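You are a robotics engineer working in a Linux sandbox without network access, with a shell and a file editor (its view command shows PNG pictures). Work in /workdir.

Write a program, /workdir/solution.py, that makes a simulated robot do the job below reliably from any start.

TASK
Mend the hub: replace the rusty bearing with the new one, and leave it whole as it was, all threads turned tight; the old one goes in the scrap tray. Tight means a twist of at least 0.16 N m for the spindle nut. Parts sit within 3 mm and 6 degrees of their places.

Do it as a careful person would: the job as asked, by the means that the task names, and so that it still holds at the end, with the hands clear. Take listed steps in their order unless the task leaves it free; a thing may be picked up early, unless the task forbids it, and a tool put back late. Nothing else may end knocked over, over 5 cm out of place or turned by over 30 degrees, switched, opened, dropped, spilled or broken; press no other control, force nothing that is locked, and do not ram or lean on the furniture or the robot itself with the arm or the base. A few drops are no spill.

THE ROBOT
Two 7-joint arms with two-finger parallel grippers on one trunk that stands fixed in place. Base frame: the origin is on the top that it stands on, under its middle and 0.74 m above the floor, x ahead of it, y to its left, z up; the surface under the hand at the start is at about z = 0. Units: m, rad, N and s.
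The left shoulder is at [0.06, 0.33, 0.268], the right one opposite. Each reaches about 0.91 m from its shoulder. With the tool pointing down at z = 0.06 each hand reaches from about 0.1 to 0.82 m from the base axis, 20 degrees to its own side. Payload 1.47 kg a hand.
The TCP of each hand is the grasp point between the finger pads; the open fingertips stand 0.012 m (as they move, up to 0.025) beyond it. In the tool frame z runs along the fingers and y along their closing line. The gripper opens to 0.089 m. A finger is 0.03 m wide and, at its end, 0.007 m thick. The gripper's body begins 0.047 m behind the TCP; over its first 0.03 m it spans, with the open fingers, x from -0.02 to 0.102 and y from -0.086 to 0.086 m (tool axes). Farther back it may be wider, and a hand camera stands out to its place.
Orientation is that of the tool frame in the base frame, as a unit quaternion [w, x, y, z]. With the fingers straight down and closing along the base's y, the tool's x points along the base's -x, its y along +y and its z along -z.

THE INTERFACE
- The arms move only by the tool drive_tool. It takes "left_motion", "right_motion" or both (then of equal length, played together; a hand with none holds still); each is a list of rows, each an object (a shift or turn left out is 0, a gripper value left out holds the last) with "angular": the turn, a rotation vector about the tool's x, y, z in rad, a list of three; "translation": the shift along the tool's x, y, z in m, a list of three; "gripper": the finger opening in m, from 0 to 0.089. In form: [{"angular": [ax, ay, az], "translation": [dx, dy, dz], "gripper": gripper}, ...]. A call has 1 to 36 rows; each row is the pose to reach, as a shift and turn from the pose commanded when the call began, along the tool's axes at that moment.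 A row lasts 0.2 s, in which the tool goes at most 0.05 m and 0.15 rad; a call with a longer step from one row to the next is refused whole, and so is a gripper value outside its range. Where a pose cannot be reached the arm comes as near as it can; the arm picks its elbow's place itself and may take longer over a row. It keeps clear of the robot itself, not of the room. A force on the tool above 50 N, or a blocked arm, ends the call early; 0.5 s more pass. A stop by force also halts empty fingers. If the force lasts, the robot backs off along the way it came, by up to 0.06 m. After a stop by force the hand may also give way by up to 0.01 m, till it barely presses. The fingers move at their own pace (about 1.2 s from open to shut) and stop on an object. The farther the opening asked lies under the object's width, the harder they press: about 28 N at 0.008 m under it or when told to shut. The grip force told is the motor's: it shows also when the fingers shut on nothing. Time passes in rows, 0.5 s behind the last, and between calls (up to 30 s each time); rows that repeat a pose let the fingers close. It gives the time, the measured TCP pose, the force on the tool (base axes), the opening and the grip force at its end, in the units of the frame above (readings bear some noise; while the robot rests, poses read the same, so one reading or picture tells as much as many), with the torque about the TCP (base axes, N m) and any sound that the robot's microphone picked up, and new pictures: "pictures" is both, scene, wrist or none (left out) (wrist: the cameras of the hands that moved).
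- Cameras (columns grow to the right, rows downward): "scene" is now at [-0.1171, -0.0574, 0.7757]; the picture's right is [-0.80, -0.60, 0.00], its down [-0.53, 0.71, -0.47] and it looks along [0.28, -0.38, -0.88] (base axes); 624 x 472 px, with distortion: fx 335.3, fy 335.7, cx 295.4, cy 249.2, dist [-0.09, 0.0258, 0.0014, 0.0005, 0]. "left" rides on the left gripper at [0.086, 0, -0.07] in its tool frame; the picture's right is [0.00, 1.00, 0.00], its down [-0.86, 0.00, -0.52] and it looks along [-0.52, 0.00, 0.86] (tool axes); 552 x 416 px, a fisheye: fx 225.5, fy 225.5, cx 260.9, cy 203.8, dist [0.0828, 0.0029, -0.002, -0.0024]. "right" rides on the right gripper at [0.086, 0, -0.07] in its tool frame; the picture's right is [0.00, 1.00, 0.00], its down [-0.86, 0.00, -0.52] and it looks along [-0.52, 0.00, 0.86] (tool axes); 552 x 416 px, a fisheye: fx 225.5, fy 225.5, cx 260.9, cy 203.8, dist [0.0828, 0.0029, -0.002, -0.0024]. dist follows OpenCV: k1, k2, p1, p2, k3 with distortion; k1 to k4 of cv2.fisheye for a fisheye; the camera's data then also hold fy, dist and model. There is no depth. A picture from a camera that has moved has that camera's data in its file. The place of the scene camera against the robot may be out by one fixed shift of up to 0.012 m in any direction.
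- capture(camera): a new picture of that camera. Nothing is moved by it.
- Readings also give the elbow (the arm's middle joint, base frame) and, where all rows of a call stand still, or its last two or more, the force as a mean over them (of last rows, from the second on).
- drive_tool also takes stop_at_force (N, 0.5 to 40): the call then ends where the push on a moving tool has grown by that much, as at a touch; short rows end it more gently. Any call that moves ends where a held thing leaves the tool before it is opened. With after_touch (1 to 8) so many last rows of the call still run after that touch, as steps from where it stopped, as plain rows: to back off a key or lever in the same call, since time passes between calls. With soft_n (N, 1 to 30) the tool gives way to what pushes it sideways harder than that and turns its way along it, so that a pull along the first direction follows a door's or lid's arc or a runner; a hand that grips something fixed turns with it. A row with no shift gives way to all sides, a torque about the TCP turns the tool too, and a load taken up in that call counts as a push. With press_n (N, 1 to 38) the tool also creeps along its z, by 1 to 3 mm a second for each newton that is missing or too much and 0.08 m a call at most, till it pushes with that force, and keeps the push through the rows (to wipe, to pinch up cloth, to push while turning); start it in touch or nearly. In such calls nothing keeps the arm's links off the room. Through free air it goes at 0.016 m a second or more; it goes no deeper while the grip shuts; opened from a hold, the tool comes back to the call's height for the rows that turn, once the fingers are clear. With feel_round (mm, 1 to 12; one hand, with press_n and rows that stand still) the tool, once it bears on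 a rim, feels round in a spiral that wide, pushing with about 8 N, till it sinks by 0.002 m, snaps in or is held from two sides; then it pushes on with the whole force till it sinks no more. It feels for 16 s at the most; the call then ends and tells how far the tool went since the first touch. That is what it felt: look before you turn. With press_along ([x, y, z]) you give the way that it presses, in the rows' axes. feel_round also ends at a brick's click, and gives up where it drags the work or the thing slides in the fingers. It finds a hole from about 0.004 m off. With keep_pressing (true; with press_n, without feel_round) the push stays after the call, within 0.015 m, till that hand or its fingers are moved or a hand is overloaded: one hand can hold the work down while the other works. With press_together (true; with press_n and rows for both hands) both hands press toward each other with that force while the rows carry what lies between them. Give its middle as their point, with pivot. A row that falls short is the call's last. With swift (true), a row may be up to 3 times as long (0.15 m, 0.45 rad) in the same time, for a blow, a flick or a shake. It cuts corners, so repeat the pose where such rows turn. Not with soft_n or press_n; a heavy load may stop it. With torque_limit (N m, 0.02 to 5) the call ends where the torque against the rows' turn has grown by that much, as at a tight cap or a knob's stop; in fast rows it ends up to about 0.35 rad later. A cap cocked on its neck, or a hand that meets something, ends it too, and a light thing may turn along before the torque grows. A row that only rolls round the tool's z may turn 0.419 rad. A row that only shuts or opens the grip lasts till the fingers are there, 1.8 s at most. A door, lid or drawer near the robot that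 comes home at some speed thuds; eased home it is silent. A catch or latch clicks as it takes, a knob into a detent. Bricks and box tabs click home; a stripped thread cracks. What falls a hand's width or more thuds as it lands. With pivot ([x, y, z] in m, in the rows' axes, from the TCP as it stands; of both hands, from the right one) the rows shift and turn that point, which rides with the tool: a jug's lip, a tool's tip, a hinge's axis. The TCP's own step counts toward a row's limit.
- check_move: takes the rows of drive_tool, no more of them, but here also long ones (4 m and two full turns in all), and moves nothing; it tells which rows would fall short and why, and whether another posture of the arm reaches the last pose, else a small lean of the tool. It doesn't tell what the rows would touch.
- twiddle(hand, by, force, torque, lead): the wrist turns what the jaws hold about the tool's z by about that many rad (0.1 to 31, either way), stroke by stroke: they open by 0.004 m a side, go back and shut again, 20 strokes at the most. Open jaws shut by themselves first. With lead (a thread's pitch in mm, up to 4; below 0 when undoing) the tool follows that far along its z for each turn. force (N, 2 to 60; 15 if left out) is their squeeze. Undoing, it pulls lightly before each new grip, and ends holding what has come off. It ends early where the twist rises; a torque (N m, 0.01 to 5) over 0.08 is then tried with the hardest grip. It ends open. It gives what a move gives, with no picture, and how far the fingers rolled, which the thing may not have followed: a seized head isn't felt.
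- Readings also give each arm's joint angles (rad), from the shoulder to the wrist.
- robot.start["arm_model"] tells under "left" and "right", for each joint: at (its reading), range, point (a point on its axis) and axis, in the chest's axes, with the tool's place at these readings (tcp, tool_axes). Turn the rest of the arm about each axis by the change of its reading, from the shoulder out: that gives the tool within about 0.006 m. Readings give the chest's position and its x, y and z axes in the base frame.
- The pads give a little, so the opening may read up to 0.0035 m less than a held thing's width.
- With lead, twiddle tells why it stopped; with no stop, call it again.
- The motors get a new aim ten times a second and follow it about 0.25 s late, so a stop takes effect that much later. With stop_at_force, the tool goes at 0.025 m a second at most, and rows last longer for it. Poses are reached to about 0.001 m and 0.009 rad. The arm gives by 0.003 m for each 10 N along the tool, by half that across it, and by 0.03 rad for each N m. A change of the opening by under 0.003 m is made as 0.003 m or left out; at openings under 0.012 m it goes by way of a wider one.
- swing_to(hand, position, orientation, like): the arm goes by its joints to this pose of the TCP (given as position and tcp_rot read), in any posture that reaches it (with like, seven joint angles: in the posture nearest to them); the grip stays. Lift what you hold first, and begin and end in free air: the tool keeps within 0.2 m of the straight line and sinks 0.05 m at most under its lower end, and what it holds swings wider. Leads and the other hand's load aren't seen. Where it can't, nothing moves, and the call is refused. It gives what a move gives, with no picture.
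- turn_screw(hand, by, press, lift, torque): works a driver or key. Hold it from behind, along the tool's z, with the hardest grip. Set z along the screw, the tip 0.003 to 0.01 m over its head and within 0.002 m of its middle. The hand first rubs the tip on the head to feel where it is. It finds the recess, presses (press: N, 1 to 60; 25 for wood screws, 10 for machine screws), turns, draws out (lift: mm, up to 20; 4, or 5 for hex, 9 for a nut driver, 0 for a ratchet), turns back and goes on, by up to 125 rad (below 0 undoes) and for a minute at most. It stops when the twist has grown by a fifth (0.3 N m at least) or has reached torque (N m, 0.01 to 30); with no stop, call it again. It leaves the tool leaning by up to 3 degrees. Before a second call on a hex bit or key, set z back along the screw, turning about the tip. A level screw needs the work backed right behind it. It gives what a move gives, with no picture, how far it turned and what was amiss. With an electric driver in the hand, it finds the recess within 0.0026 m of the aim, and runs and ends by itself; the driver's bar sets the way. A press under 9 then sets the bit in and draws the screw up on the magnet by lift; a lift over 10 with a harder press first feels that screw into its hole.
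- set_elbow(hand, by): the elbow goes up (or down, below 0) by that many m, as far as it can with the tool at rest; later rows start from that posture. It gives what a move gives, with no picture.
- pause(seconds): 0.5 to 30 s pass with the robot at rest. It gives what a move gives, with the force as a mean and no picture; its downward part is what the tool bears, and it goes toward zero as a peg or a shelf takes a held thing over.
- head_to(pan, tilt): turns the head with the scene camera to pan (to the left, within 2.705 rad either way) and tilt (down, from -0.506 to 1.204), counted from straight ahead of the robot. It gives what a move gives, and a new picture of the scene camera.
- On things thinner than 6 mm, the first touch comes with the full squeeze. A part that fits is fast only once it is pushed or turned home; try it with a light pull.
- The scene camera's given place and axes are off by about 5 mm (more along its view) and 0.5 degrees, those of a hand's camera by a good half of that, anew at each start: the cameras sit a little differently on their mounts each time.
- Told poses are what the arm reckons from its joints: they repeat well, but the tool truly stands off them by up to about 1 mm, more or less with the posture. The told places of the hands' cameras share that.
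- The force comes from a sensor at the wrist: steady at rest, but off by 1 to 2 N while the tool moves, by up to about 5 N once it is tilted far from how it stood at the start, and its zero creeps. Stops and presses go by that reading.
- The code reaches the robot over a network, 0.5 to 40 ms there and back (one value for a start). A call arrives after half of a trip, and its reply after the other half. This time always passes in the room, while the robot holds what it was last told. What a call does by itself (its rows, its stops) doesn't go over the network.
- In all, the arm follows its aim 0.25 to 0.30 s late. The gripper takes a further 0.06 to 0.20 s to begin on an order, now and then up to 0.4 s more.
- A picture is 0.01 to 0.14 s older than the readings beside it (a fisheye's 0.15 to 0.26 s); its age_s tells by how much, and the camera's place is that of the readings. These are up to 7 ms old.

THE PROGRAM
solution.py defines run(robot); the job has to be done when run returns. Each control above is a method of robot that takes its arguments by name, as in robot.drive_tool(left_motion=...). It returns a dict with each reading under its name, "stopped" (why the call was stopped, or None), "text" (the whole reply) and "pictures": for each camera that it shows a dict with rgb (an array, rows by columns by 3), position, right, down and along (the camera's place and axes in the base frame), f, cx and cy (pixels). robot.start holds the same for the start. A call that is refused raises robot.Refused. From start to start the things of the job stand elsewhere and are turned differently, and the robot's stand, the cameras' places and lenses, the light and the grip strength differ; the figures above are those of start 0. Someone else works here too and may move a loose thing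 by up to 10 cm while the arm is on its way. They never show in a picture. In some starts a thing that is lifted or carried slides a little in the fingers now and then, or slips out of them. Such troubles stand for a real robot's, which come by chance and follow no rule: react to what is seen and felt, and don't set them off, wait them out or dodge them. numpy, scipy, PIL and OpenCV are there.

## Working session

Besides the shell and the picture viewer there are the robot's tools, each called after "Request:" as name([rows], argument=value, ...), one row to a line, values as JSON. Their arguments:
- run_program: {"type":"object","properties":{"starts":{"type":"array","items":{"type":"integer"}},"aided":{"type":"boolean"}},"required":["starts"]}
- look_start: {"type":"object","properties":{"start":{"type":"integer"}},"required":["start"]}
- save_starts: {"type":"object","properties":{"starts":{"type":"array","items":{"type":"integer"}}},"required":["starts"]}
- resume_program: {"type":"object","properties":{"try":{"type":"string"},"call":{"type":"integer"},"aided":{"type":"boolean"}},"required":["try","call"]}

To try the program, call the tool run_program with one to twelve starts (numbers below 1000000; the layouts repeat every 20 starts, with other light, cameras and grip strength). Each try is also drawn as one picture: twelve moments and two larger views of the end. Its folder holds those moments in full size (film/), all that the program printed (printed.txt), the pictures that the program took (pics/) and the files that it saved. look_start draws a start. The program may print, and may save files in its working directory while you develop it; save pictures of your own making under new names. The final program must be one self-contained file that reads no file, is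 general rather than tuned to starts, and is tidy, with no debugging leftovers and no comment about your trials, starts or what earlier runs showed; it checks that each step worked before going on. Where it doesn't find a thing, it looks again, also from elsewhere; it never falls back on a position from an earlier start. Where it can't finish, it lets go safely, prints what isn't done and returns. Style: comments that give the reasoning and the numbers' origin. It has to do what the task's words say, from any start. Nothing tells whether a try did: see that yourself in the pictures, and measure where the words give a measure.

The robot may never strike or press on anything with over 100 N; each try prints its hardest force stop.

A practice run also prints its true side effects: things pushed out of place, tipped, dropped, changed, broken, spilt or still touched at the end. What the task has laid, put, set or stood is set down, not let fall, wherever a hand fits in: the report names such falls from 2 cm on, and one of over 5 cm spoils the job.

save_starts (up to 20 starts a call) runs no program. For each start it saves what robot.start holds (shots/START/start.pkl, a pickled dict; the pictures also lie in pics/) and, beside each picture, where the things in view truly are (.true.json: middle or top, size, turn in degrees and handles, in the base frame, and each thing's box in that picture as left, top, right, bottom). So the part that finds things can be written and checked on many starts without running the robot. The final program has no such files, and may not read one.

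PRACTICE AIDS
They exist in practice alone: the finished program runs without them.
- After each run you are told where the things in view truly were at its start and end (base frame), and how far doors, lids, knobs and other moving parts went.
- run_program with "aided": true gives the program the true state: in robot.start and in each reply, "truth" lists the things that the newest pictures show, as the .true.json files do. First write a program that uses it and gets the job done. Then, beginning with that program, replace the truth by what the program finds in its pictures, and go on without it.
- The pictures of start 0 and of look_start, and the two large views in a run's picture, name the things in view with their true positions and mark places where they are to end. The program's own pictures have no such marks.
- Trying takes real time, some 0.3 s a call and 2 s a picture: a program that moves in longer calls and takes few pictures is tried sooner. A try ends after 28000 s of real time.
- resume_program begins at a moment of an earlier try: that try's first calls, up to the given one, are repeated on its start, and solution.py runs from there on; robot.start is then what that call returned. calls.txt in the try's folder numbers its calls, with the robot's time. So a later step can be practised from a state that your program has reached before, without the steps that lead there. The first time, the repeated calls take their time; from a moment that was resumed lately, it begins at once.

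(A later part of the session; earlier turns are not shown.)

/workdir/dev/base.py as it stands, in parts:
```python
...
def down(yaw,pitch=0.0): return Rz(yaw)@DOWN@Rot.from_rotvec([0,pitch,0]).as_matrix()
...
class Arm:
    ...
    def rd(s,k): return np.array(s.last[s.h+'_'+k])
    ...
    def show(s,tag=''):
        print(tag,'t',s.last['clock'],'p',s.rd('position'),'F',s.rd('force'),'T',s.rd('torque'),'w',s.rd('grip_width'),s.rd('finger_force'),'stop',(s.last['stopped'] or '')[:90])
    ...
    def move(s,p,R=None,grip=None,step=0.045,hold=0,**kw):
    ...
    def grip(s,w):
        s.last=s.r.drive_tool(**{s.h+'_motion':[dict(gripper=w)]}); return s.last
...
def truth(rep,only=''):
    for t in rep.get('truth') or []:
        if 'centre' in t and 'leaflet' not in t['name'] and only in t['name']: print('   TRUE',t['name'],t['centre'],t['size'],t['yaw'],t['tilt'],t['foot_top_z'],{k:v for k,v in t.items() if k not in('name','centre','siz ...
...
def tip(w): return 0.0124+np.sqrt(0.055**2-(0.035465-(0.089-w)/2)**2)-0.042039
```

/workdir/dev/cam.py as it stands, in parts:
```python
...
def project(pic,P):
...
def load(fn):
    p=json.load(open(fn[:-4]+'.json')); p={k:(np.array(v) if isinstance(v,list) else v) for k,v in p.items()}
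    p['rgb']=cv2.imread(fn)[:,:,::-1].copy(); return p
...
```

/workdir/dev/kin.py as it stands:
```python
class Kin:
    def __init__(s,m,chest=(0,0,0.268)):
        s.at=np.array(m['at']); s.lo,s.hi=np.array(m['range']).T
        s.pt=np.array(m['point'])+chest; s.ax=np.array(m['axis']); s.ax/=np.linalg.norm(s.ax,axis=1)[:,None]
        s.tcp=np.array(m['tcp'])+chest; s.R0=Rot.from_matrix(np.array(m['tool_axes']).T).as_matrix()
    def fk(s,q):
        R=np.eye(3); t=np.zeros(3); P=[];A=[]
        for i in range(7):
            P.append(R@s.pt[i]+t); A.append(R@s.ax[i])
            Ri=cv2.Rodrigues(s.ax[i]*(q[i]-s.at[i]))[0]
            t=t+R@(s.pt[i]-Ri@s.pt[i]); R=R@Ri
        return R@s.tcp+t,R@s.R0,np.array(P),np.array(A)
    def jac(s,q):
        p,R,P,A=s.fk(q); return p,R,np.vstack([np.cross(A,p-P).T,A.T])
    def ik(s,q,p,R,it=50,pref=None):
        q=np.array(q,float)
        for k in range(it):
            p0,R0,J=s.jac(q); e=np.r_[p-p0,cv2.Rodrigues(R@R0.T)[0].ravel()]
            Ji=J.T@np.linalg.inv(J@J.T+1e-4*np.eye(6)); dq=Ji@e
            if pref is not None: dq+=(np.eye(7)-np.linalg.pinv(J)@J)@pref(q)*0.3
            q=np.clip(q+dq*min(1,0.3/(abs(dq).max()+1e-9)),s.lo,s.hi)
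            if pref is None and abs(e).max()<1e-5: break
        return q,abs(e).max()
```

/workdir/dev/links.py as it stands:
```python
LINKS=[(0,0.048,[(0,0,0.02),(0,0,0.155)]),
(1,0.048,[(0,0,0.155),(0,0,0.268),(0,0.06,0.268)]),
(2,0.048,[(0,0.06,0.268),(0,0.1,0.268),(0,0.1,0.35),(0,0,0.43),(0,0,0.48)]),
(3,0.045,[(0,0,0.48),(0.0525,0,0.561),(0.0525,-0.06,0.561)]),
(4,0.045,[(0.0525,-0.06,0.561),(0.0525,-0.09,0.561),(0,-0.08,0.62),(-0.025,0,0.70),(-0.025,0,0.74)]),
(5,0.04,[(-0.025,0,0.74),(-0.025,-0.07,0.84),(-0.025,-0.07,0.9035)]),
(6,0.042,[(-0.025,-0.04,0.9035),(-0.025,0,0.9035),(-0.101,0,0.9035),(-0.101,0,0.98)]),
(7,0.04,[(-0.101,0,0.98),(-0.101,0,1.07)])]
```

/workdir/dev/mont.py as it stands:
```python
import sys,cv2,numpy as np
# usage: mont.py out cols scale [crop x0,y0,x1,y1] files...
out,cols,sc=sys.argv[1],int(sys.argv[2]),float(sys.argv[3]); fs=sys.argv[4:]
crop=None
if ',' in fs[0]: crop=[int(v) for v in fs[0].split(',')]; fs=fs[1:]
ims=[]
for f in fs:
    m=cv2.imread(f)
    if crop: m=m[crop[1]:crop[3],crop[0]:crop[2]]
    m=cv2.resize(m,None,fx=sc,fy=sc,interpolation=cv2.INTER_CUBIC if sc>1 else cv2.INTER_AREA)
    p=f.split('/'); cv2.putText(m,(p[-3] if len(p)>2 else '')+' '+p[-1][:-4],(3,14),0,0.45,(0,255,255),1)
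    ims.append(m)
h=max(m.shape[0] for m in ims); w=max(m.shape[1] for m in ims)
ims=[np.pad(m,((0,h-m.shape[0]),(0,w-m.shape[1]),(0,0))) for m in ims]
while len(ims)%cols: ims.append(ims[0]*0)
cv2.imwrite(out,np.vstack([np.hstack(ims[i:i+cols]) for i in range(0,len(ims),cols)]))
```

Request:
resume_program(try="017_start0", call=496, aided=true)

```text
start 0: the program ran to its end; ended at 812 s after 34 calls; force stops 0; side effects: th keeper is still touched; picture: runs/018_start0/film.png
truly, at the start (base frame, m): new bearing middle [0.094, -0.178, 0.01], turned -148.0 degrees; alloy hub body middle [0.222, -0.155, 0.053], turned -90.0 degrees; grease cap middle [0.222, -0.155, 0.102], turned -90.0 degrees; scrap tray top [0.258, -0.426, 0.004], turned -82.0 degrees; trailer hub leaflet middle [0.538, -0.085, 0.133], turned -88.0 degrees; scrap tray middle [0.258, -0.426, 0.015], turned -82.0 degrees
truly, at the end (base frame, m): alloy hub body middle [0.222, -0.155, 0.053], turned -90.0 degrees; small outer bearing middle [0.222, -0.155, 0.084], turned -90.0 degrees; thick spindle washer middle [0.222, -0.156, 0.098], turned -91.0 degrees; spindle nut middle [0.222, -0.155, 0.107], turned -60.0 degrees; blue nut retainer middle [0.222, -0.155, 0.129], turned -86.0 degrees; grease cap middle [0.199, 0.1, 0.028], turned -90.0 degrees; rusty bearing middle [0.331, -0.088, 0.01], turned -91.0 degrees; scrap tray top [0.258, -0.426, 0.004], turned -82.0 degrees; scrap tray middle [0.258, -0.426, 0.015], turned -82.0 degrees; trailer hub leaflet middle [0.538, -0.085, 0.133], turned -88.0 degrees
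0.02 0.05 0.  ] w 0.042 27.7 stop 
0.1045 t 789.8 p [ 0.2224 -0.1548  0.1305] F [-0.2  0.3 19.4] T [-0.01  0.    0.  ] w 0.042 28.1 stop 
0.1043 t 790.7 p [ 0.2223 -0.155   0.1303] F [-0.6  2.  22.9] T [-0.02  0.06 -0.01] w 0.042 28.2 stop 
0.1039 t 791.7 p [ 0.2223 -0.1552  0.1299] F [-0.2  1.  24.3] T [-0.02  0.04 -0.01] w 0.0416 27.3 stop 
0.0979 t 792.7 p [ 0.2219 -0.1545  0.1239] F [-0.6 -1.8 17. ] T [ 0.03 -0.04 -0.06] w 0.0412 28.2 stop 
   TEXT ['heard: snap']
0.0979 t 793.6 p [ 0.2219 -0.1545  0.1239] F [-1.4  2.  20.3] T [ 0.15  0.09 -0.19] w 0.0412 28.2 stop 
0.0978 t 794.6 p [ 0.2219 -0.1545  0.1238] F [-1.1  2.  23.7] T [ 0.2   0.1  -0.18] w 0.0412 27.6 stop 
0.0978 t 795.6 p [ 0.2219 -0.1545  0.1238] F [-2.1  4.9 27.9] T [0.1  0.06 0.03] w 0.0412 27.9 stop 
0.0978 t 796.5 p [ 0.2219 -0.1544  0.1238] F [-1.5  4.3 28.8] T [0.08 0.04 0.01] w 0.0412 28.0 stop 
   TRUE blue nut retainer [0.222, -0.155, 0.111] [0.043, 0.043, 0.013] -86.0 0 [0.104, 0.117] {}
relax t 797.4 p [ 0.222  -0.1544  0.1242] F [-0.5  0.1  1. ] T [-0.01  0.02 -0.01] w 0.0412 28.2 stop 
regrip t 801.7 p [ 0.2225 -0.155   0.1291] F [ 0.1  0.2 -0.1] T [ 0.    0.02 -0.02] w 0.0416 27.5 stop 
c [ 0.05986367 -0.19984196  0.56856364 -0.6221155  -0.32809017 -0.01625586]
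0.1060 t 802.6 p [ 0.2218 -0.1554  0.1309] F [ 0.7  0.7 -0.3] T [ 0.03  0.03 -0.02] w 0.0416 27.8 stop 
0.1079 t 803.6 p [ 0.2218 -0.1554  0.1328] F [ 0.2  0.2 -0.4] T [0.01 0.03 0.  ] w 0.0416 27.8 stop 
0.1096 t 804.6 p [ 0.2217 -0.1554  0.1345] F [ 0.1  0.2 -0.4] T [ 0.    0.02 -0.01] w 0.0416 27.8 stop 
0.1106 t 805.5 p [ 0.2218 -0.1554  0.1355] F [ 0.2  0.4 -0.2] T [-0.04  0.04 -0.01] w 0.0416 27.7 stop 
0.1127 t 806.5 p [ 0.2216 -0.1552  0.1376] F [-0.1  0.2 -0.3] T [-0.01 -0.02 -0.01] w 0.0416 28.1 stop 
0.1149 t 807.5 p [ 0.2217 -0.1551  0.1398] F [ 0.1  0.1 -0.3] T [ 0.01  0.02 -0.01] w 0.0416 27.9 stop 
0.1164 t 808.4 p [ 0.2216 -0.1548  0.1413] F [ 0.1  0.2 -0.2] T [-0.01  0.01 -0.01] w 0.0416 27.8 stop 
0.1175 t 809.4 p [ 0.2216 -0.1551  0.1424] F [ 0.4  0.  -0.1] T [ 0.02  0.06 -0.01] w 0.0416 28.0 stop 
0.1195 t 810.4 p [ 0.2214 -0.155   0.1444] F [ 0.4  0.1 -0.4] T [ 0.01  0.06 -0.02] w 0.0416 27.7 stop 
0.1214 t 811.3 p [ 0.2217 -0.1551  0.1463] F [ 0.2  0.3 -0.1] T [-0.02  0.01 -0.01] w 0.0416 28.2 stop 
   TRUE blue nut retainer [0.222, -0.155, 0.129] [0.043, 0.043, 0.013] -86.0 0 [0.122, 0.135] {}
relax t 812.1 p [ 0.2217 -0.155   0.1462] F [ 0.2  0.1 -0.1] T [ 0.01  0.02 -0.01] w 0.0416 27.4 stop
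```

```bash
cd /workdir; head -14 runs/018_start0/printed.txt | cut -c1-150 
```

```text
c [ 0.05946258 -0.19822479  0.56936956 -0.62203001 -0.329945   -0.0160482 ]
0.1055 t 782.0 p [ 0.2224 -0.1544  0.1315] F [-0.5  0.  -0.1] T [-0.02  0.04 -0.01] w 0.042 27.4 stop 
0.1052 t 783.0 p [ 0.2224 -0.1545  0.1312] F [-0.4  0.2  1.7] T [-0.01  0.02 -0.01] w 0.042 28.0 stop 
0.1051 t 784.0 p [ 0.2224 -0.1543  0.1311] F [-0.7  0.1  5.4] T [-0.03  0.05 -0.01] w 0.042 27.4 stop 
0.1051 t 784.9 p [ 0.2223 -0.1542  0.1311] F [-0.2 -0.7  6.5] T [-0.06 -0.01  0.  ] w 0.042 28.1 stop 
0.1051 t 785.9 p [ 0.2223 -0.1542  0.1311] F [-0.4  0.6 10.4] T [-0.03  0.03  0.  ] w 0.042 28.0 stop 
0.1046 t 786.9 p [ 0.2223 -0.1545  0.1306] F [ 0.   0.6 12.9] T [-0.04  0.02 -0.02] w 0.042 28.5 stop 
0.1046 t 787.8 p [ 0.2224 -0.1548  0.1306] F [-0.4  1.6 15.4] T [-0.01  0.03  0.  ] w 0.042 27.7 stop 
0.1045 t 788.8 p [ 0.2223 -0.1548  0.1305] F [-0.8  1.1 18.5] T [0.02 0.05 0.  ] w 0.042 27.7 stop 
0.1045 t 789.8 p [ 0.2224 -0.1548  0.1305] F [-0.2  0.3 19.4] T [-0.01  0.    0.  ] w 0.042 28.1 stop 
0.1043 t 790.7 p [ 0.2223 -0.155   0.1303] F [-0.6  2.  22.9] T [-0.02  0.06 -0.01] w 0.042 28.2 stop 
0.1039 t 791.7 p [ 0.2223 -0.1552  0.1299] F [-0.2  1.  24.3] T [-0.02  0.04 -0.01] w 0.0416 27.3 stop 
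0.0979 t 792.7 p [ 0.2219 -0.1545  0.1239] F [-0.6 -1.8 17. ] T [ 0.03 -0.04 -0.06] w 0.0412 28.2 stop 
   TEXT ['heard: snap']
```

```bash
cd /workdir; grep -n "792.7\|791.7" runs/018_start0/calls.txt; cat > dev/e16.py <<'EOF'
KP=np.array([1500,1500,1000,1000,1000,800,800.])
class Wrap:
    def __init__(s,r): s.r=r; s.start=r.start; s.Refused=r.Refused
    def __getattr__(s,n):
        def f(**kw):
            rep=getattr(s.r,n)(**kw)
            for l in rep['text'].split('\n'):
                if 'heard' in l: print('      SOUND',l,rep.get('clock'))
            return rep
        return f
def run(robot):
    robot=Wrap(robot)
    L=Arm(robot,'left'); K=Kin(robot.start['arm_model']['left'])
    H=np.array([0.222,-0.155,0]); R=down(1.9); L.R=R; L.p=H+[0,0,0.026+0.118]
    def push(z,name,fmax,sgn=1,n=16,df=3):
        F0=L.rd('force')
        J=K.jac(L.rd('joint angles'))[2]; C=(J/KP)@J.T; c=C[:,2].copy(); c[2]+=0.0003
        zc=L.p[2]
        for k in range(n):
            f=(L.rd('force')-F0)[2]
            f=f+sgn*df if abs(f)>1.5 else 0
            zc-=sgn*df*c[2]
            p=H-c[:3]*f; p[2]=zc; Rc=Rot.from_rotvec(-c[3:]*f).as_matrix()@R
            rows=L.rows(p,Rc); rep=robot.drive_tool(left_motion=rows+rows[-1:]); L.last=rep; L.p=p; L.R=Rc
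            L.show('%.4f'%(L.rd('position')[2]-z))
            if abs(L.rd('force')[2])>fmax or rep['stopped'] or 'pop' in rep['text'] or 'snap' in rep['text']: break
        p=H+[0,0,L.rd('position')[2]]; rep=robot.drive_tool(left_motion=L.rows(p,R)); L.last=rep; L.p=p; L.R=R; L.show('relax')
    # set it down, then press with the finger ends
    L.move(H+[0,0,0.026+0.1055],hold=1); L.grip(0.06); L.move(H+[0,0,0.155]); truth(robot.capture(camera='left'),'retainer')
    L.grip(0.03); L.move(H+[0,0,0.120+tip(0.03)],hold=1); L.show('over')
    push(tip(0.03)+0.013,'retainer',36)
    L.move(H+[0,0,0.155]); truth(robot.capture(camera='left'),'retainer')
    L.grip(0.06); L.move(H+[0,0,0.105+tip(0.043)],hold=1); L.grip(0.02); L.show('regrip')
    push(0.105+tip(0.043)-0.104,'retainer',30,-1,8)
EOF
cat dev/base.py dev/kin.py dev/e16.py > solution.py
```

```text
508:508 791.7 s drive_tool
509:509 792.7 s drive_tool
```

Request:
resume_program(try="017_start0", call=496, aided=true)

```text
start 0: the program ran to its end; ended at 812 s after 31 calls; force stops 0; side effects: th keeper is still touched; picture: runs/019_start0/film.png
truly, at the start (base frame, m): new bearing middle [0.094, -0.178, 0.01], turned -148.0 degrees; alloy hub body middle [0.222, -0.155, 0.053], turned -90.0 degrees; grease cap middle [0.222, -0.155, 0.102], turned -90.0 degrees; scrap tray top [0.258, -0.426, 0.004], turned -82.0 degrees; trailer hub leaflet middle [0.538, -0.085, 0.133], turned -88.0 degrees; scrap tray middle [0.258, -0.426, 0.015], turned -82.0 degrees
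truly, at the end (base frame, m): alloy hub body middle [0.222, -0.155, 0.053], turned -90.0 degrees; small outer bearing middle [0.222, -0.155, 0.084], turned -90.0 degrees; thick spindle washer middle [0.222, -0.156, 0.098], turned -91.0 degrees; spindle nut middle [0.222, -0.155, 0.107], turned -60.0 degrees; blue nut retainer middle [0.222, -0.154, 0.12], turned -86.0 degrees; grease cap middle [0.199, 0.1, 0.028], turned -90.0 degrees; rusty bearing middle [0.331, -0.088, 0.01], turned -91.0 degrees; scrap tray top [0.258, -0.426, 0.004], turned -82.0 degrees; scrap tray middle [0.258, -0.426, 0.015], turned -82.0 degrees; trailer hub leaflet middle [0.538, -0.085, 0.133], turned -88.0 degrees
-89.0 0 [0.105, 0.118] {}
over t 786.4 p [ 0.222  -0.1554  0.1448] F [0.3 0.1 0.4] T [0.01 0.04 0.  ] w 0.0304 0.0 stop 
0.1057 t 787.3 p [ 0.2221 -0.1552  0.1437] F [0.4 0.1 0.3] T [0.01 0.06 0.  ] w 0.0304 0.0 stop 
0.1053 t 788.3 p [ 0.2222 -0.1557  0.1433] F [0.  0.9 3.2] T [ 0.01  0.04 -0.01] w 0.0304 0.1 stop 
0.1053 t 789.2 p [ 0.2223 -0.1555  0.1433] F [-0.1  0.   5.2] T [0.02 0.08 0.  ] w 0.0304 0.1 stop 
0.1052 t 790.2 p [ 0.2223 -0.1554  0.1432] F [ 0.1 -0.3  7.9] T [0.   0.03 0.  ] w 0.0304 0.1 stop 
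0.1048 t 791.2 p [ 0.2223 -0.1559  0.1428] F [-0.2  1.3 11.8] T [0.04 0.07 0.  ] w 0.0304 0.7 stop 
0.1048 t 792.1 p [ 0.2221 -0.1559  0.1428] F [ 0.2  0.6 13.1] T [0.04 0.04 0.  ] w 0.0309 0.8 stop 
0.1033 t 793.9 p [ 0.2223 -0.1557  0.1413] F [ 0.   2.  15.2] T [0.03 0.06 0.  ] w 0.0367 6.0 stop 
0.1043 t 795.6 p [ 0.2224 -0.1558  0.1423] F [-0.2  2.4 19.1] T [ 0.09 -0.02 -0.01] w 0.0323 5.1 stop 
0.1047 t 797.2 p [ 0.2223 -0.1559  0.1427] F [ 0.1  1.4 21.4] T [0.03 0.03 0.  ] w 0.0279 2.9 stop 
0.1046 t 798.2 p [ 0.2224 -0.156   0.1426] F [-0.5  2.9 24.4] T [0.08 0.06 0.  ] w 0.0283 3.7 stop 
0.1046 t 799.2 p [ 0.2223 -0.1559  0.1426] F [ 0.   2.1 26. ] T [ 0.07  0.03 -0.01] w 0.0283 3.4 stop 
      SOUND heard: snap 800.1
0.1036 t 800.1 p [ 0.2223 -0.1556  0.1416] F [-0.5  4.1 28.5] T [0.12 0.   0.  ] w 0.0288 4.0 stop 
relax t 801.1 p [ 0.2226 -0.1548  0.1421] F [1.1 0.9 2.4] T [0.01 0.04 0.  ] w 0.0296 0.1 stop stopped in row 1 (left hand): the held thing left the tool; the commanded pose is now the 
   TRUE blue nut retainer [0.222, -0.155, 0.111] [0.043, 0.043, 0.013] -89.0 0 [0.104, 0.117] {}
regrip t 805.6 p [ 0.2222 -0.1549  0.1298] F [-2.1 -0.2  0.9] T [-0.04  0.08 -0.05] w 0.042 28.0 stop 
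0.1049 t 806.6 p [ 0.2222 -0.1548  0.1298] F [-1.5 -2.6 -2.1] T [-0.05  0.07 -0.06] w 0.042 27.9 stop 
0.1049 t 807.5 p [ 0.2221 -0.1548  0.1298] F [-1.8  0.4 -6.8] T [ 0.05  0.11 -0.04] w 0.042 27.7 stop 
0.1049 t 808.5 p [ 0.2222 -0.1549  0.1298] F [ -2.5   1.2 -10.6] T [-0.01  0.09 -0.06] w 0.042 27.8 stop 
0.1049 t 809.5 p [ 0.2222 -0.1549  0.1298] F [ -3.2   2.1 -11.5] T [ 0.03  0.1  -0.07] w 0.042 27.9 stop 
0.1050 t 810.5 p [ 0.2222 -0.155   0.1299] F [ -2.7  -0.1 -15.4] T [ 0.01  0.07 -0.06] w 0.042 28.4 stop 
      SOUND heard: pop 811.4
0.1134 t 811.4 p [ 0.2224 -0.157   0.1383] F [-3.2  6.4 -2.7] T [ 0.13  0.11 -0.05] w 0.0416 28.0 stop 
relax t 812.2 p [ 0.2227 -0.1553  0.1394] F [-0.1  0.  -0.2] T [ 0.03 -0.01 -0.02] w 0.0416 27.8 stop
```

```bash
cd /workdir; head -14 runs/019_start0/printed.txt | cut -c1-150 
```

```text
   TRUE blue nut retainer [0.222, -0.155, 0.112] [0.043, 0.043, 0.013] -89.0 0 [0.105, 0.118] {}
over t 786.4 p [ 0.222  -0.1554  0.1448] F [0.3 0.1 0.4] T [0.01 0.04 0.  ] w 0.0304 0.0 stop 
0.1057 t 787.3 p [ 0.2221 -0.1552  0.1437] F [0.4 0.1 0.3] T [0.01 0.06 0.  ] w 0.0304 0.0 stop 
0.1053 t 788.3 p [ 0.2222 -0.1557  0.1433] F [0.  0.9 3.2] T [ 0.01  0.04 -0.01] w 0.0304 0.1 stop 
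0.1053 t 789.2 p [ 0.2223 -0.1555  0.1433] F [-0.1  0.   5.2] T [0.02 0.08 0.  ] w 0.0304 0.1 stop 
0.1052 t 790.2 p [ 0.2223 -0.1554  0.1432] F [ 0.1 -0.3  7.9] T [0.   0.03 0.  ] w 0.0304 0.1 stop 
0.1048 t 791.2 p [ 0.2223 -0.1559  0.1428] F [-0.2  1.3 11.8] T [0.04 0.07 0.  ] w 0.0304 0.7 stop 
0.1048 t 792.1 p [ 0.2221 -0.1559  0.1428] F [ 0.2  0.6 13.1] T [0.04 0.04 0.  ] w 0.0309 0.8 stop 
0.1033 t 793.9 p [ 0.2223 -0.1557  0.1413] F [ 0.   2.  15.2] T [0.03 0.06 0.  ] w 0.0367 6.0 stop 
0.1043 t 795.6 p [ 0.2224 -0.1558  0.1423] F [-0.2  2.4 19.1] T [ 0.09 -0.02 -0.01] w 0.0323 5.1 stop 
0.1047 t 797.2 p [ 0.2223 -0.1559  0.1427] F [ 0.1  1.4 21.4] T [0.03 0.03 0.  ] w 0.0279 2.9 stop 
0.1046 t 798.2 p [ 0.2224 -0.156   0.1426] F [-0.5  2.9 24.4] T [0.08 0.06 0.  ] w 0.0283 3.7 stop 
0.1046 t 799.2 p [ 0.2223 -0.1559  0.1426] F [ 0.   2.1 26. ] T [ 0.07  0.03 -0.01] w 0.0283 3.4 stop 
      SOUND heard: snap 800.1
```

```bash
cd /workdir; ls runs/017_start0/pics/*.png runs/016_start0/pics/*.png runs/013_start0/pics/*.png | tr '\n' ' '; python3 dev/mont.py pics/m.png 3 1.15 $(ls runs/017_start0/pics/*.png | sed -n '2p;3p;4p;6p;7p') $(ls runs/016_start0/pics/*.png | sed -n '1p;4p') $(ls runs/013_start0/pics/*.png | sed -n '1p;4p;7p;6p;3p')
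```

```text
runs/013_start0/pics/286_left.png runs/013_start0/pics/293_left.png runs/013_start0/pics/301_left.png runs/013_start0/pics/320_left.png runs/013_start0/pics/324_left.png runs/013_start0/pics/332_left.png runs/013_start0/pics/341_left.png runs/013_start0/pics/346_left.png runs/013_start0/pics/353_left.png runs/016_start0/pics/389_left.png runs/016_start0/pics/394_left.png runs/016_start0/pics/401_left.png runs/016_start0/pics/406_left.png runs/016_start0/pics/410_left.png runs/016_start0/pics/418_left.png runs/016_start0/pics/421_left.png runs/016_start0/pics/430_left.png runs/016_start0/pics/453_left.png runs/016_start0/pics/477_left.png runs/016_start0/pics/500_left.png runs/016_start0/pics/523_left.png runs/016_start0/pics/525_left.png runs/017_start0/pics/527_left.png runs/017_start0/pics/536_left.png runs/017_start0/pics/539_left.png runs/017_start0/pics/543_left.png runs/017_start0/pics/550_left.png runs/017_start0/pics/593_left.png runs/017_start0/pics/597_left.png runs/017_start0/pics/601_left.png runs/017_start0/pics/608_left.png runs/017_start0/pics/651_left.png runs/017_start0/pics/655_left.png 
```

View /workdir/pics/m.png

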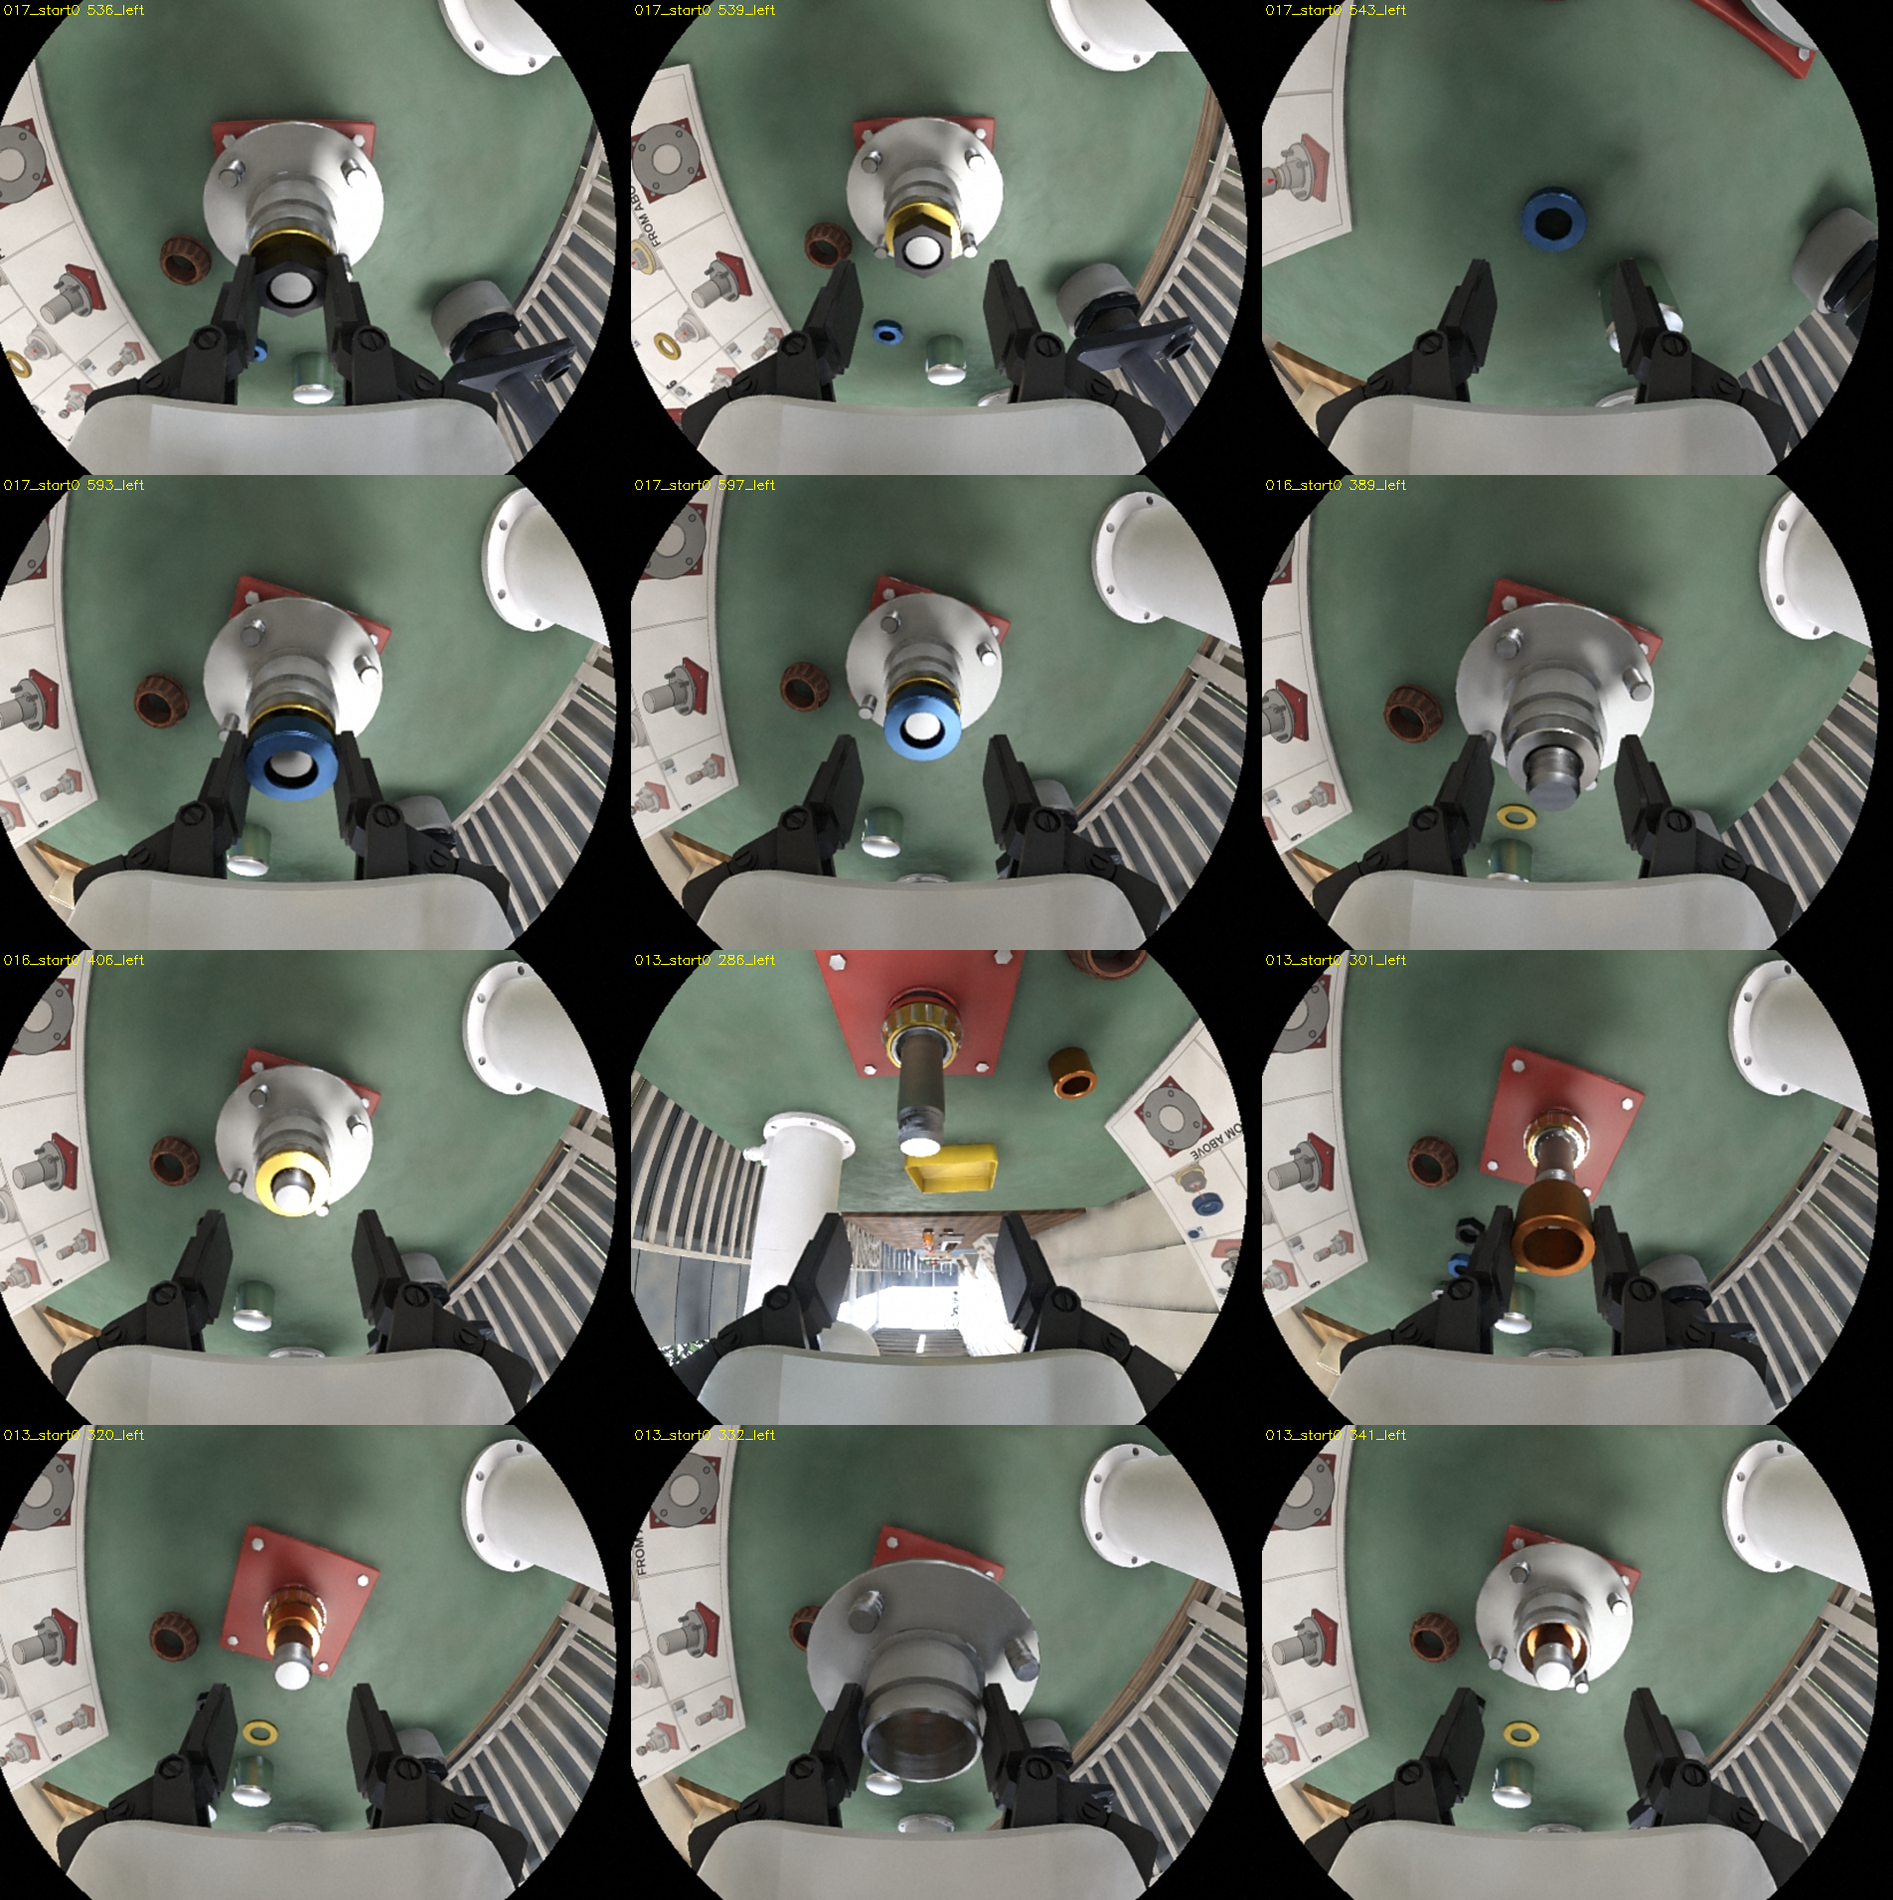

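```bash
cd /workdir; cat dev/geo3.py; python3 -c "
import pickle,numpy as np
np.set_printoptions(precision=4,suppress=True)
s=pickle.load(open('shots/0/start.pkl','rb'))
for h in ('left','right'):
    m=s['arm_model'][h]
    for k in m: print(h,k,np.array(m[k]).tolist())
print([k for k in s]); print({k:v for k,v in s['pictures']['left'].items() if k!='rgb'})
for i in range(20):
    s=pickle.load(open(f'shots/{i}/start.pkl','rb')); print(i,s['left_joint angles'],s['right_joint angles'],s['pictures']['scene']['position'])
"
```

```text
exec(open('dev/base.py').read()); exec(open('dev/kin.py').read())
import sys; sys.path.insert(0,'dev')
from cam import *
exec(open('dev/links.py').read())
s=pickle.load(open('shots/17/start.pkl','rb')); K=Kin(s['arm_model']['right'])
def frames(K,q):
    def ch(q):
        T=np.eye(4); out=[T]
        for i in range(7):
            M=np.eye(4); M[:3,:3]=cv2.Rodrigues(K.ax[i]*(q[i]-K.at[i]))[0]; M[:3,3]=K.pt[i]-M[:3,:3]@K.pt[i]; T=T@M; out.append(T)
        return out
    return [a@np.linalg.inv(b) for a,b in zip(ch(q),ch(np.zeros(7)))]
ims=[]
for q,pic in pickle.load(open('runs/012_start17/arm.pkl','rb')):
    S=2; m=cv2.resize(pic['rgb'][:,:,::-1],None,fx=S,fy=S); mask=np.zeros(m.shape[:2],'u1'); F=frames(K,q)
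    for link,r,pts in LINKS:
        pts=np.array(pts)
        for a,b in zip(pts,pts[1:]):
            for t in np.linspace(0,1,8):
                c=a+(b-a)*t+[0.06,-0.33,0]; c=F[link][:3,:3]@c+F[link][:3,3]
                d=c-pic['position']; d/=np.linalg.norm(d); e1=np.cross(d,[0,0,1.]); e1/=np.linalg.norm(e1); e2=np.cross(d,e1); an=np.linspace(0,6.28,24)[:,None]
                u,v,ok=project(pic,c+r*(e1*np.cos(an)+e2*np.sin(an)))
                if ok.all(): cv2.fillPoly(mask,[np.int32(np.c_[u,v]*S)],255)
    cv2.drawContours(m,cv2.findContours(mask,cv2.RETR_LIST,cv2.CHAIN_APPROX_NONE)[0],-1,(0,0,255),1)
    ims.append(cv2.resize(m,(660,500),interpolation=cv2.INTER_AREA))
ims=ims[0::2]+ims[1::2]
cv2.imwrite('pics/m.png',np.vstack([np.hstack(ims[i:i+3]) for i in (0,3,6)]))
left at [0.59062, 0.18134, 0.13439, 1.56853, -0.02496, 1.3933, -2.41414]
left range [[-3.05433, 3.05433], [-2.02458, 2.05949], [-3.05433, 3.05433], [-0.05236, 3.15905], [-3.05433, 3.05433], [-1.65806, 3.10669], [-3.05433, 3.05433]]
left point [[0.06, 0.33, 0.0], [0.06, 0.33, 0.0], [0.1039, 0.3006, 0.2882], [0.1425, 0.2662, 0.2788], [0.4058, 0.0344, 0.2946], [0.4058, 0.0344, 0.2946], [0.4626, -0.0161, 0.1976]]
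left axis [[0.0, 0.0, -1.0], [0.5569, 0.8306, 0.0], [-0.1498, 0.1005, -0.9836], [0.6613, 0.7497, -0.0242], [-0.7353, 0.6543, 0.1765], [0.6648, 0.747, 0.0003], [-0.0003, -0.0002, 1.0]]
left slides [False, False, False, False, False, False, False]
left tcp [0.4626, -0.016, 0.0478]
left tool_axes [[-1.0, -0.0002, -0.0003], [-0.0002, 1.0, 0.0002], [0.0003, 0.0002, -1.0]]
right at [-1.06692, -0.429, 0.44279, 2.00137, 0.1782, 1.53153, 2.47278]
right range [[-3.05433, 3.05433], [-2.02458, 2.05949], [-3.05433, 3.05433], [-0.05236, 3.15905], [-3.05433, 3.05433], [-1.65806, 3.10669], [-3.05433, 3.05433]]
right point [[0.06, -0.33, 0.0], [0.06, -0.33, 0.0], [0.0012, -0.2233, 0.2665], [0.0417, -0.2502, 0.2862], [0.3215, -0.4528, 0.3494], [0.3215, -0.4528, 0.3494], [0.3812, -0.4999, 0.2524]]
right axis [[0.0, 0.0, 1.0], [0.8757, 0.4828, 0.0], [-0.2008, 0.3642, 0.9094], [0.6032, 0.7775, -0.1782], [0.7853, -0.618, -0.0382], [0.6184, 0.7859, -0.001], [0.0002, -0.0015, -1.0]]
right slides [False, False, False, False, False, False, False]
right tcp [0.3812, -0.5002, 0.1026]
right tool_axes [[-1.0, -0.0021, -0.0002], [-0.0021, 1.0, -0.0015], [0.0002, -0.0015, -1.0]]
['stopped', 'text', 'clock', 'left_position', 'left_tcp_rot', 'left_force', 'left_torque', 'left_grip_width', 'left_finger_force', 'left_joint angles', 'left_elbow', 'right_position', 'right_tcp_rot', 'right_force', 'right_torque', 'right_grip_width', 'right_finger_force', 'right_joint angles', 'right_elbow', 'chest position', 'chest axes', 'head pan, tilt', 'pictures', 'arm_model']
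{'position': array([ 0.3773, -0.0166,  0.3868]), 'right': array([-0.0006,  1.    ,  0.0002]), 'down': array([0.8556, 0.0005, 0.5178]), 'along': array([ 0.5178,  0.0005, -0.8556]), 'f': 225.5, 'cx': 260.9, 'cy': 203.8, 'fy': 225.5, 'dist': array([ 0.0828,  0.0029, -0.002 , -0.0024]), 'model': 'fisheye', 'age_s': 0.198}
0 [0.59, 0.182, 0.134, 1.569, -0.024, 1.393, -2.414] [-1.066, -0.429, 0.443, 2.002, 0.178, 1.532, 2.473] [-0.1171 -0.0574  0.7757]
1 [-1.623, -0.262, 0.314, 1.861, 0.08, 1.531, 1.815] [0.606, 0.216, 0.147, 1.531, -0.031, 1.4, -2.386] [-0.0997  0.0131  0.7678]
2 [0.909, -0.033, 0.068, 1.58, 0.002, 1.597, -2.166] [-0.88, -0.716, 0.368, 2.243, 0.239, 1.578, 2.545] [-0.098  -0.0376  0.7763]
3 [0.726, 0.332, 0.101, 1.398, -0.033, 1.414, -2.314] [-1.058, -0.379, 0.527, 2.07, 0.188, 1.407, 2.548] [-0.113  -0.0635  0.7827]
4 [-0.922, -0.421, 0.269, 2.161, 0.112, 1.388, 2.447] [0.757, 0.051, 0.087, 1.744, -0.005, 1.347, -2.297] [-0.1022 -0.0047  0.7654]
5 [1.196, -0.691, -0.627, 2.014, -0.386, 1.709, -2.512] [0.747, -0.236, -0.079, 2.051, -0.019, 1.326, -2.464] [-0.0996  0.0093  0.7674]
6 [0.724, 0.119, 0.169, 1.6, -0.021, 1.424, -2.246] [-0.953, -0.667, 0.49, 2.03, 0.302, 1.709, 2.634] [-0.0937 -0.0286  0.7761]
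7 [0.71, -0.518, -0.36, 2.196, -0.176, 1.438, -2.724] [0.778, -0.243, -0.108, 1.916, -0.026, 1.466, -2.466] [-0.0883  0.0243  0.7793]
8 [0.806, -0.045, 0.166, 1.616, 0.005, 1.569, -2.171] [-1.031, -0.421, 0.393, 2.182, 0.162, 1.354, 2.438] [-0.0935 -0.0486  0.7865]
9 [0.501, 0.164, 0.211, 1.482, -0.035, 1.499, -2.429] [-0.897, -0.791, 0.396, 2.15, 0.281, 1.737, 2.578] [-0.1075 -0.0519  0.7776]
10 [0.84, -0.105, 0.093, 1.669, 0.01, 1.576, -2.21] [-1.072, -0.384, 0.524, 2.162, 0.195, 1.319, 2.515] [-0.0955 -0.0276  0.7742]
11 [-0.733, -0.36, 0.103, 2.138, 0.037, 1.361, 2.498] [0.583, 0.204, 0.159, 1.466, -0.035, 1.475, -2.402] [-0.0984  0.0154  0.769 ]
12 [0.799, -0.084, 0.148, 1.682, 0.014, 1.543, -2.196] [-0.948, -0.644, 0.344, 2.07, 0.206, 1.686, 2.498] [-0.0909 -0.0413  0.7842]
13 [-0.852, -0.564, 0.356, 2.278, 0.19, 1.405, 2.56] [0.457, 0.126, 0.225, 1.497, -0.03, 1.52, -2.461] [-0.1028 -0.0104  0.7653]
14 [0.593, 0.215, 0.157, 1.585, -0.033, 1.344, -2.388] [-1.072, -0.419, 0.501, 1.963, 0.195, 1.552, 2.529] [-0.0921 -0.0274  0.777 ]
15 [0.806, -0.065, 0.154, 1.662, 0.01, 1.543, -2.18] [-0.998, -0.599, 0.51, 2.271, 0.283, 1.412, 2.531] [-0.092  -0.0413  0.7833]
16 [0.911, -0.091, 0.038, 1.688, 0.003, 1.543, -2.189] [-0.995, -0.578, 0.454, 2.007, 0.243, 1.662, 2.555] [-0.1009 -0.048   0.7797]
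17 [1.098, -0.74, -0.426, 2.15, -0.284, 1.679, -2.4] [0.962, -0.337, -0.291, 1.958, -0.096, 1.506, -2.45] [-0.0882 -0.0141  0.7769]
18 [0.571, -0.113, 0.349, 1.728, 0.038, 1.52, -2.227] [-0.934, -0.332, 0.239, 1.864, 0.077, 1.599, 2.438] [-0.097  -0.0481  0.7829]
19 [0.632, -0.01, 0.152, 1.597, 0.002, 1.555, -2.356] [-0.922, -0.412, 0.271, 2.101, 0.108, 1.44, 2.454] [-0.0894 -0.0249  0.7785]
```

```bash
cd /workdir; cat > dev/geo4.py <<'EOF'
import sys; sys.path.insert(0,'dev')
from cam import *
fs=['runs/017_start0/pics/536_left.png','runs/017_start0/pics/543_left.png','runs/017_start0/pics/601_left.png','runs/016_start0/pics/389_left.png','shots/5/pics/000_scene.png','shots/13/pics/000_scene.png','shots/13/pics/000_right.png','shots/0/pics/000_scene.png','shots/8/pics/000_left.png']
ims=[]
a=np.linspace(0,6.283,60)
def circ(c,r): return np.c_[c[0]+r*np.cos(a),c[1]+r*np.sin(a),0*a+c[2]]
for f in fs:
    p=load(f); S=3
    m=cv2.resize(p['rgb'][:,:,::-1],None,fx=S,fy=S,interpolation=cv2.INTER_CUBIC)
    def draw(P,col):
        u,v,ok=project(p,P); q=np.int32(np.c_[u,v][ok]*S+1)
        for x in q: cv2.circle(m,tuple(int(t) for t in x),1,col,-1)
    draw(circ((0,0,0),0.045),(0,0,255)); draw(circ((0,0,0.05),0.045),(0,255,255))
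    for z,col in ((0.1,(255,0,255)),):
        draw(np.array([[x,y,z] for x in np.linspace(-0.04,0.08,20) for y in (-0.03,0.03)]+[[0.08,y,z] for y in np.linspace(-.03,.03,10)]),col)
    draw(np.linspace([0,0,0.1],[-0.16,0,0.72],60),(255,255,0))
    u,v,ok=project(p,np.array([[0,0,0.08]])); x,y=int(u[0]*S),int(v[0]*S)
    m=np.pad(m,((300,300),(300,300),(0,0))); x=np.clip(x,0,m.shape[1]-600); y=np.clip(y,0,m.shape[0]-600)
    ims.append(m[y:y+600,x:x+600])
cv2.imwrite('pics/m.png',np.vstack([np.hstack(ims[i:i+3]) for i in (0,3,6)]))
EOF
python3 dev/geo4.py
```

```text
(no output)
```

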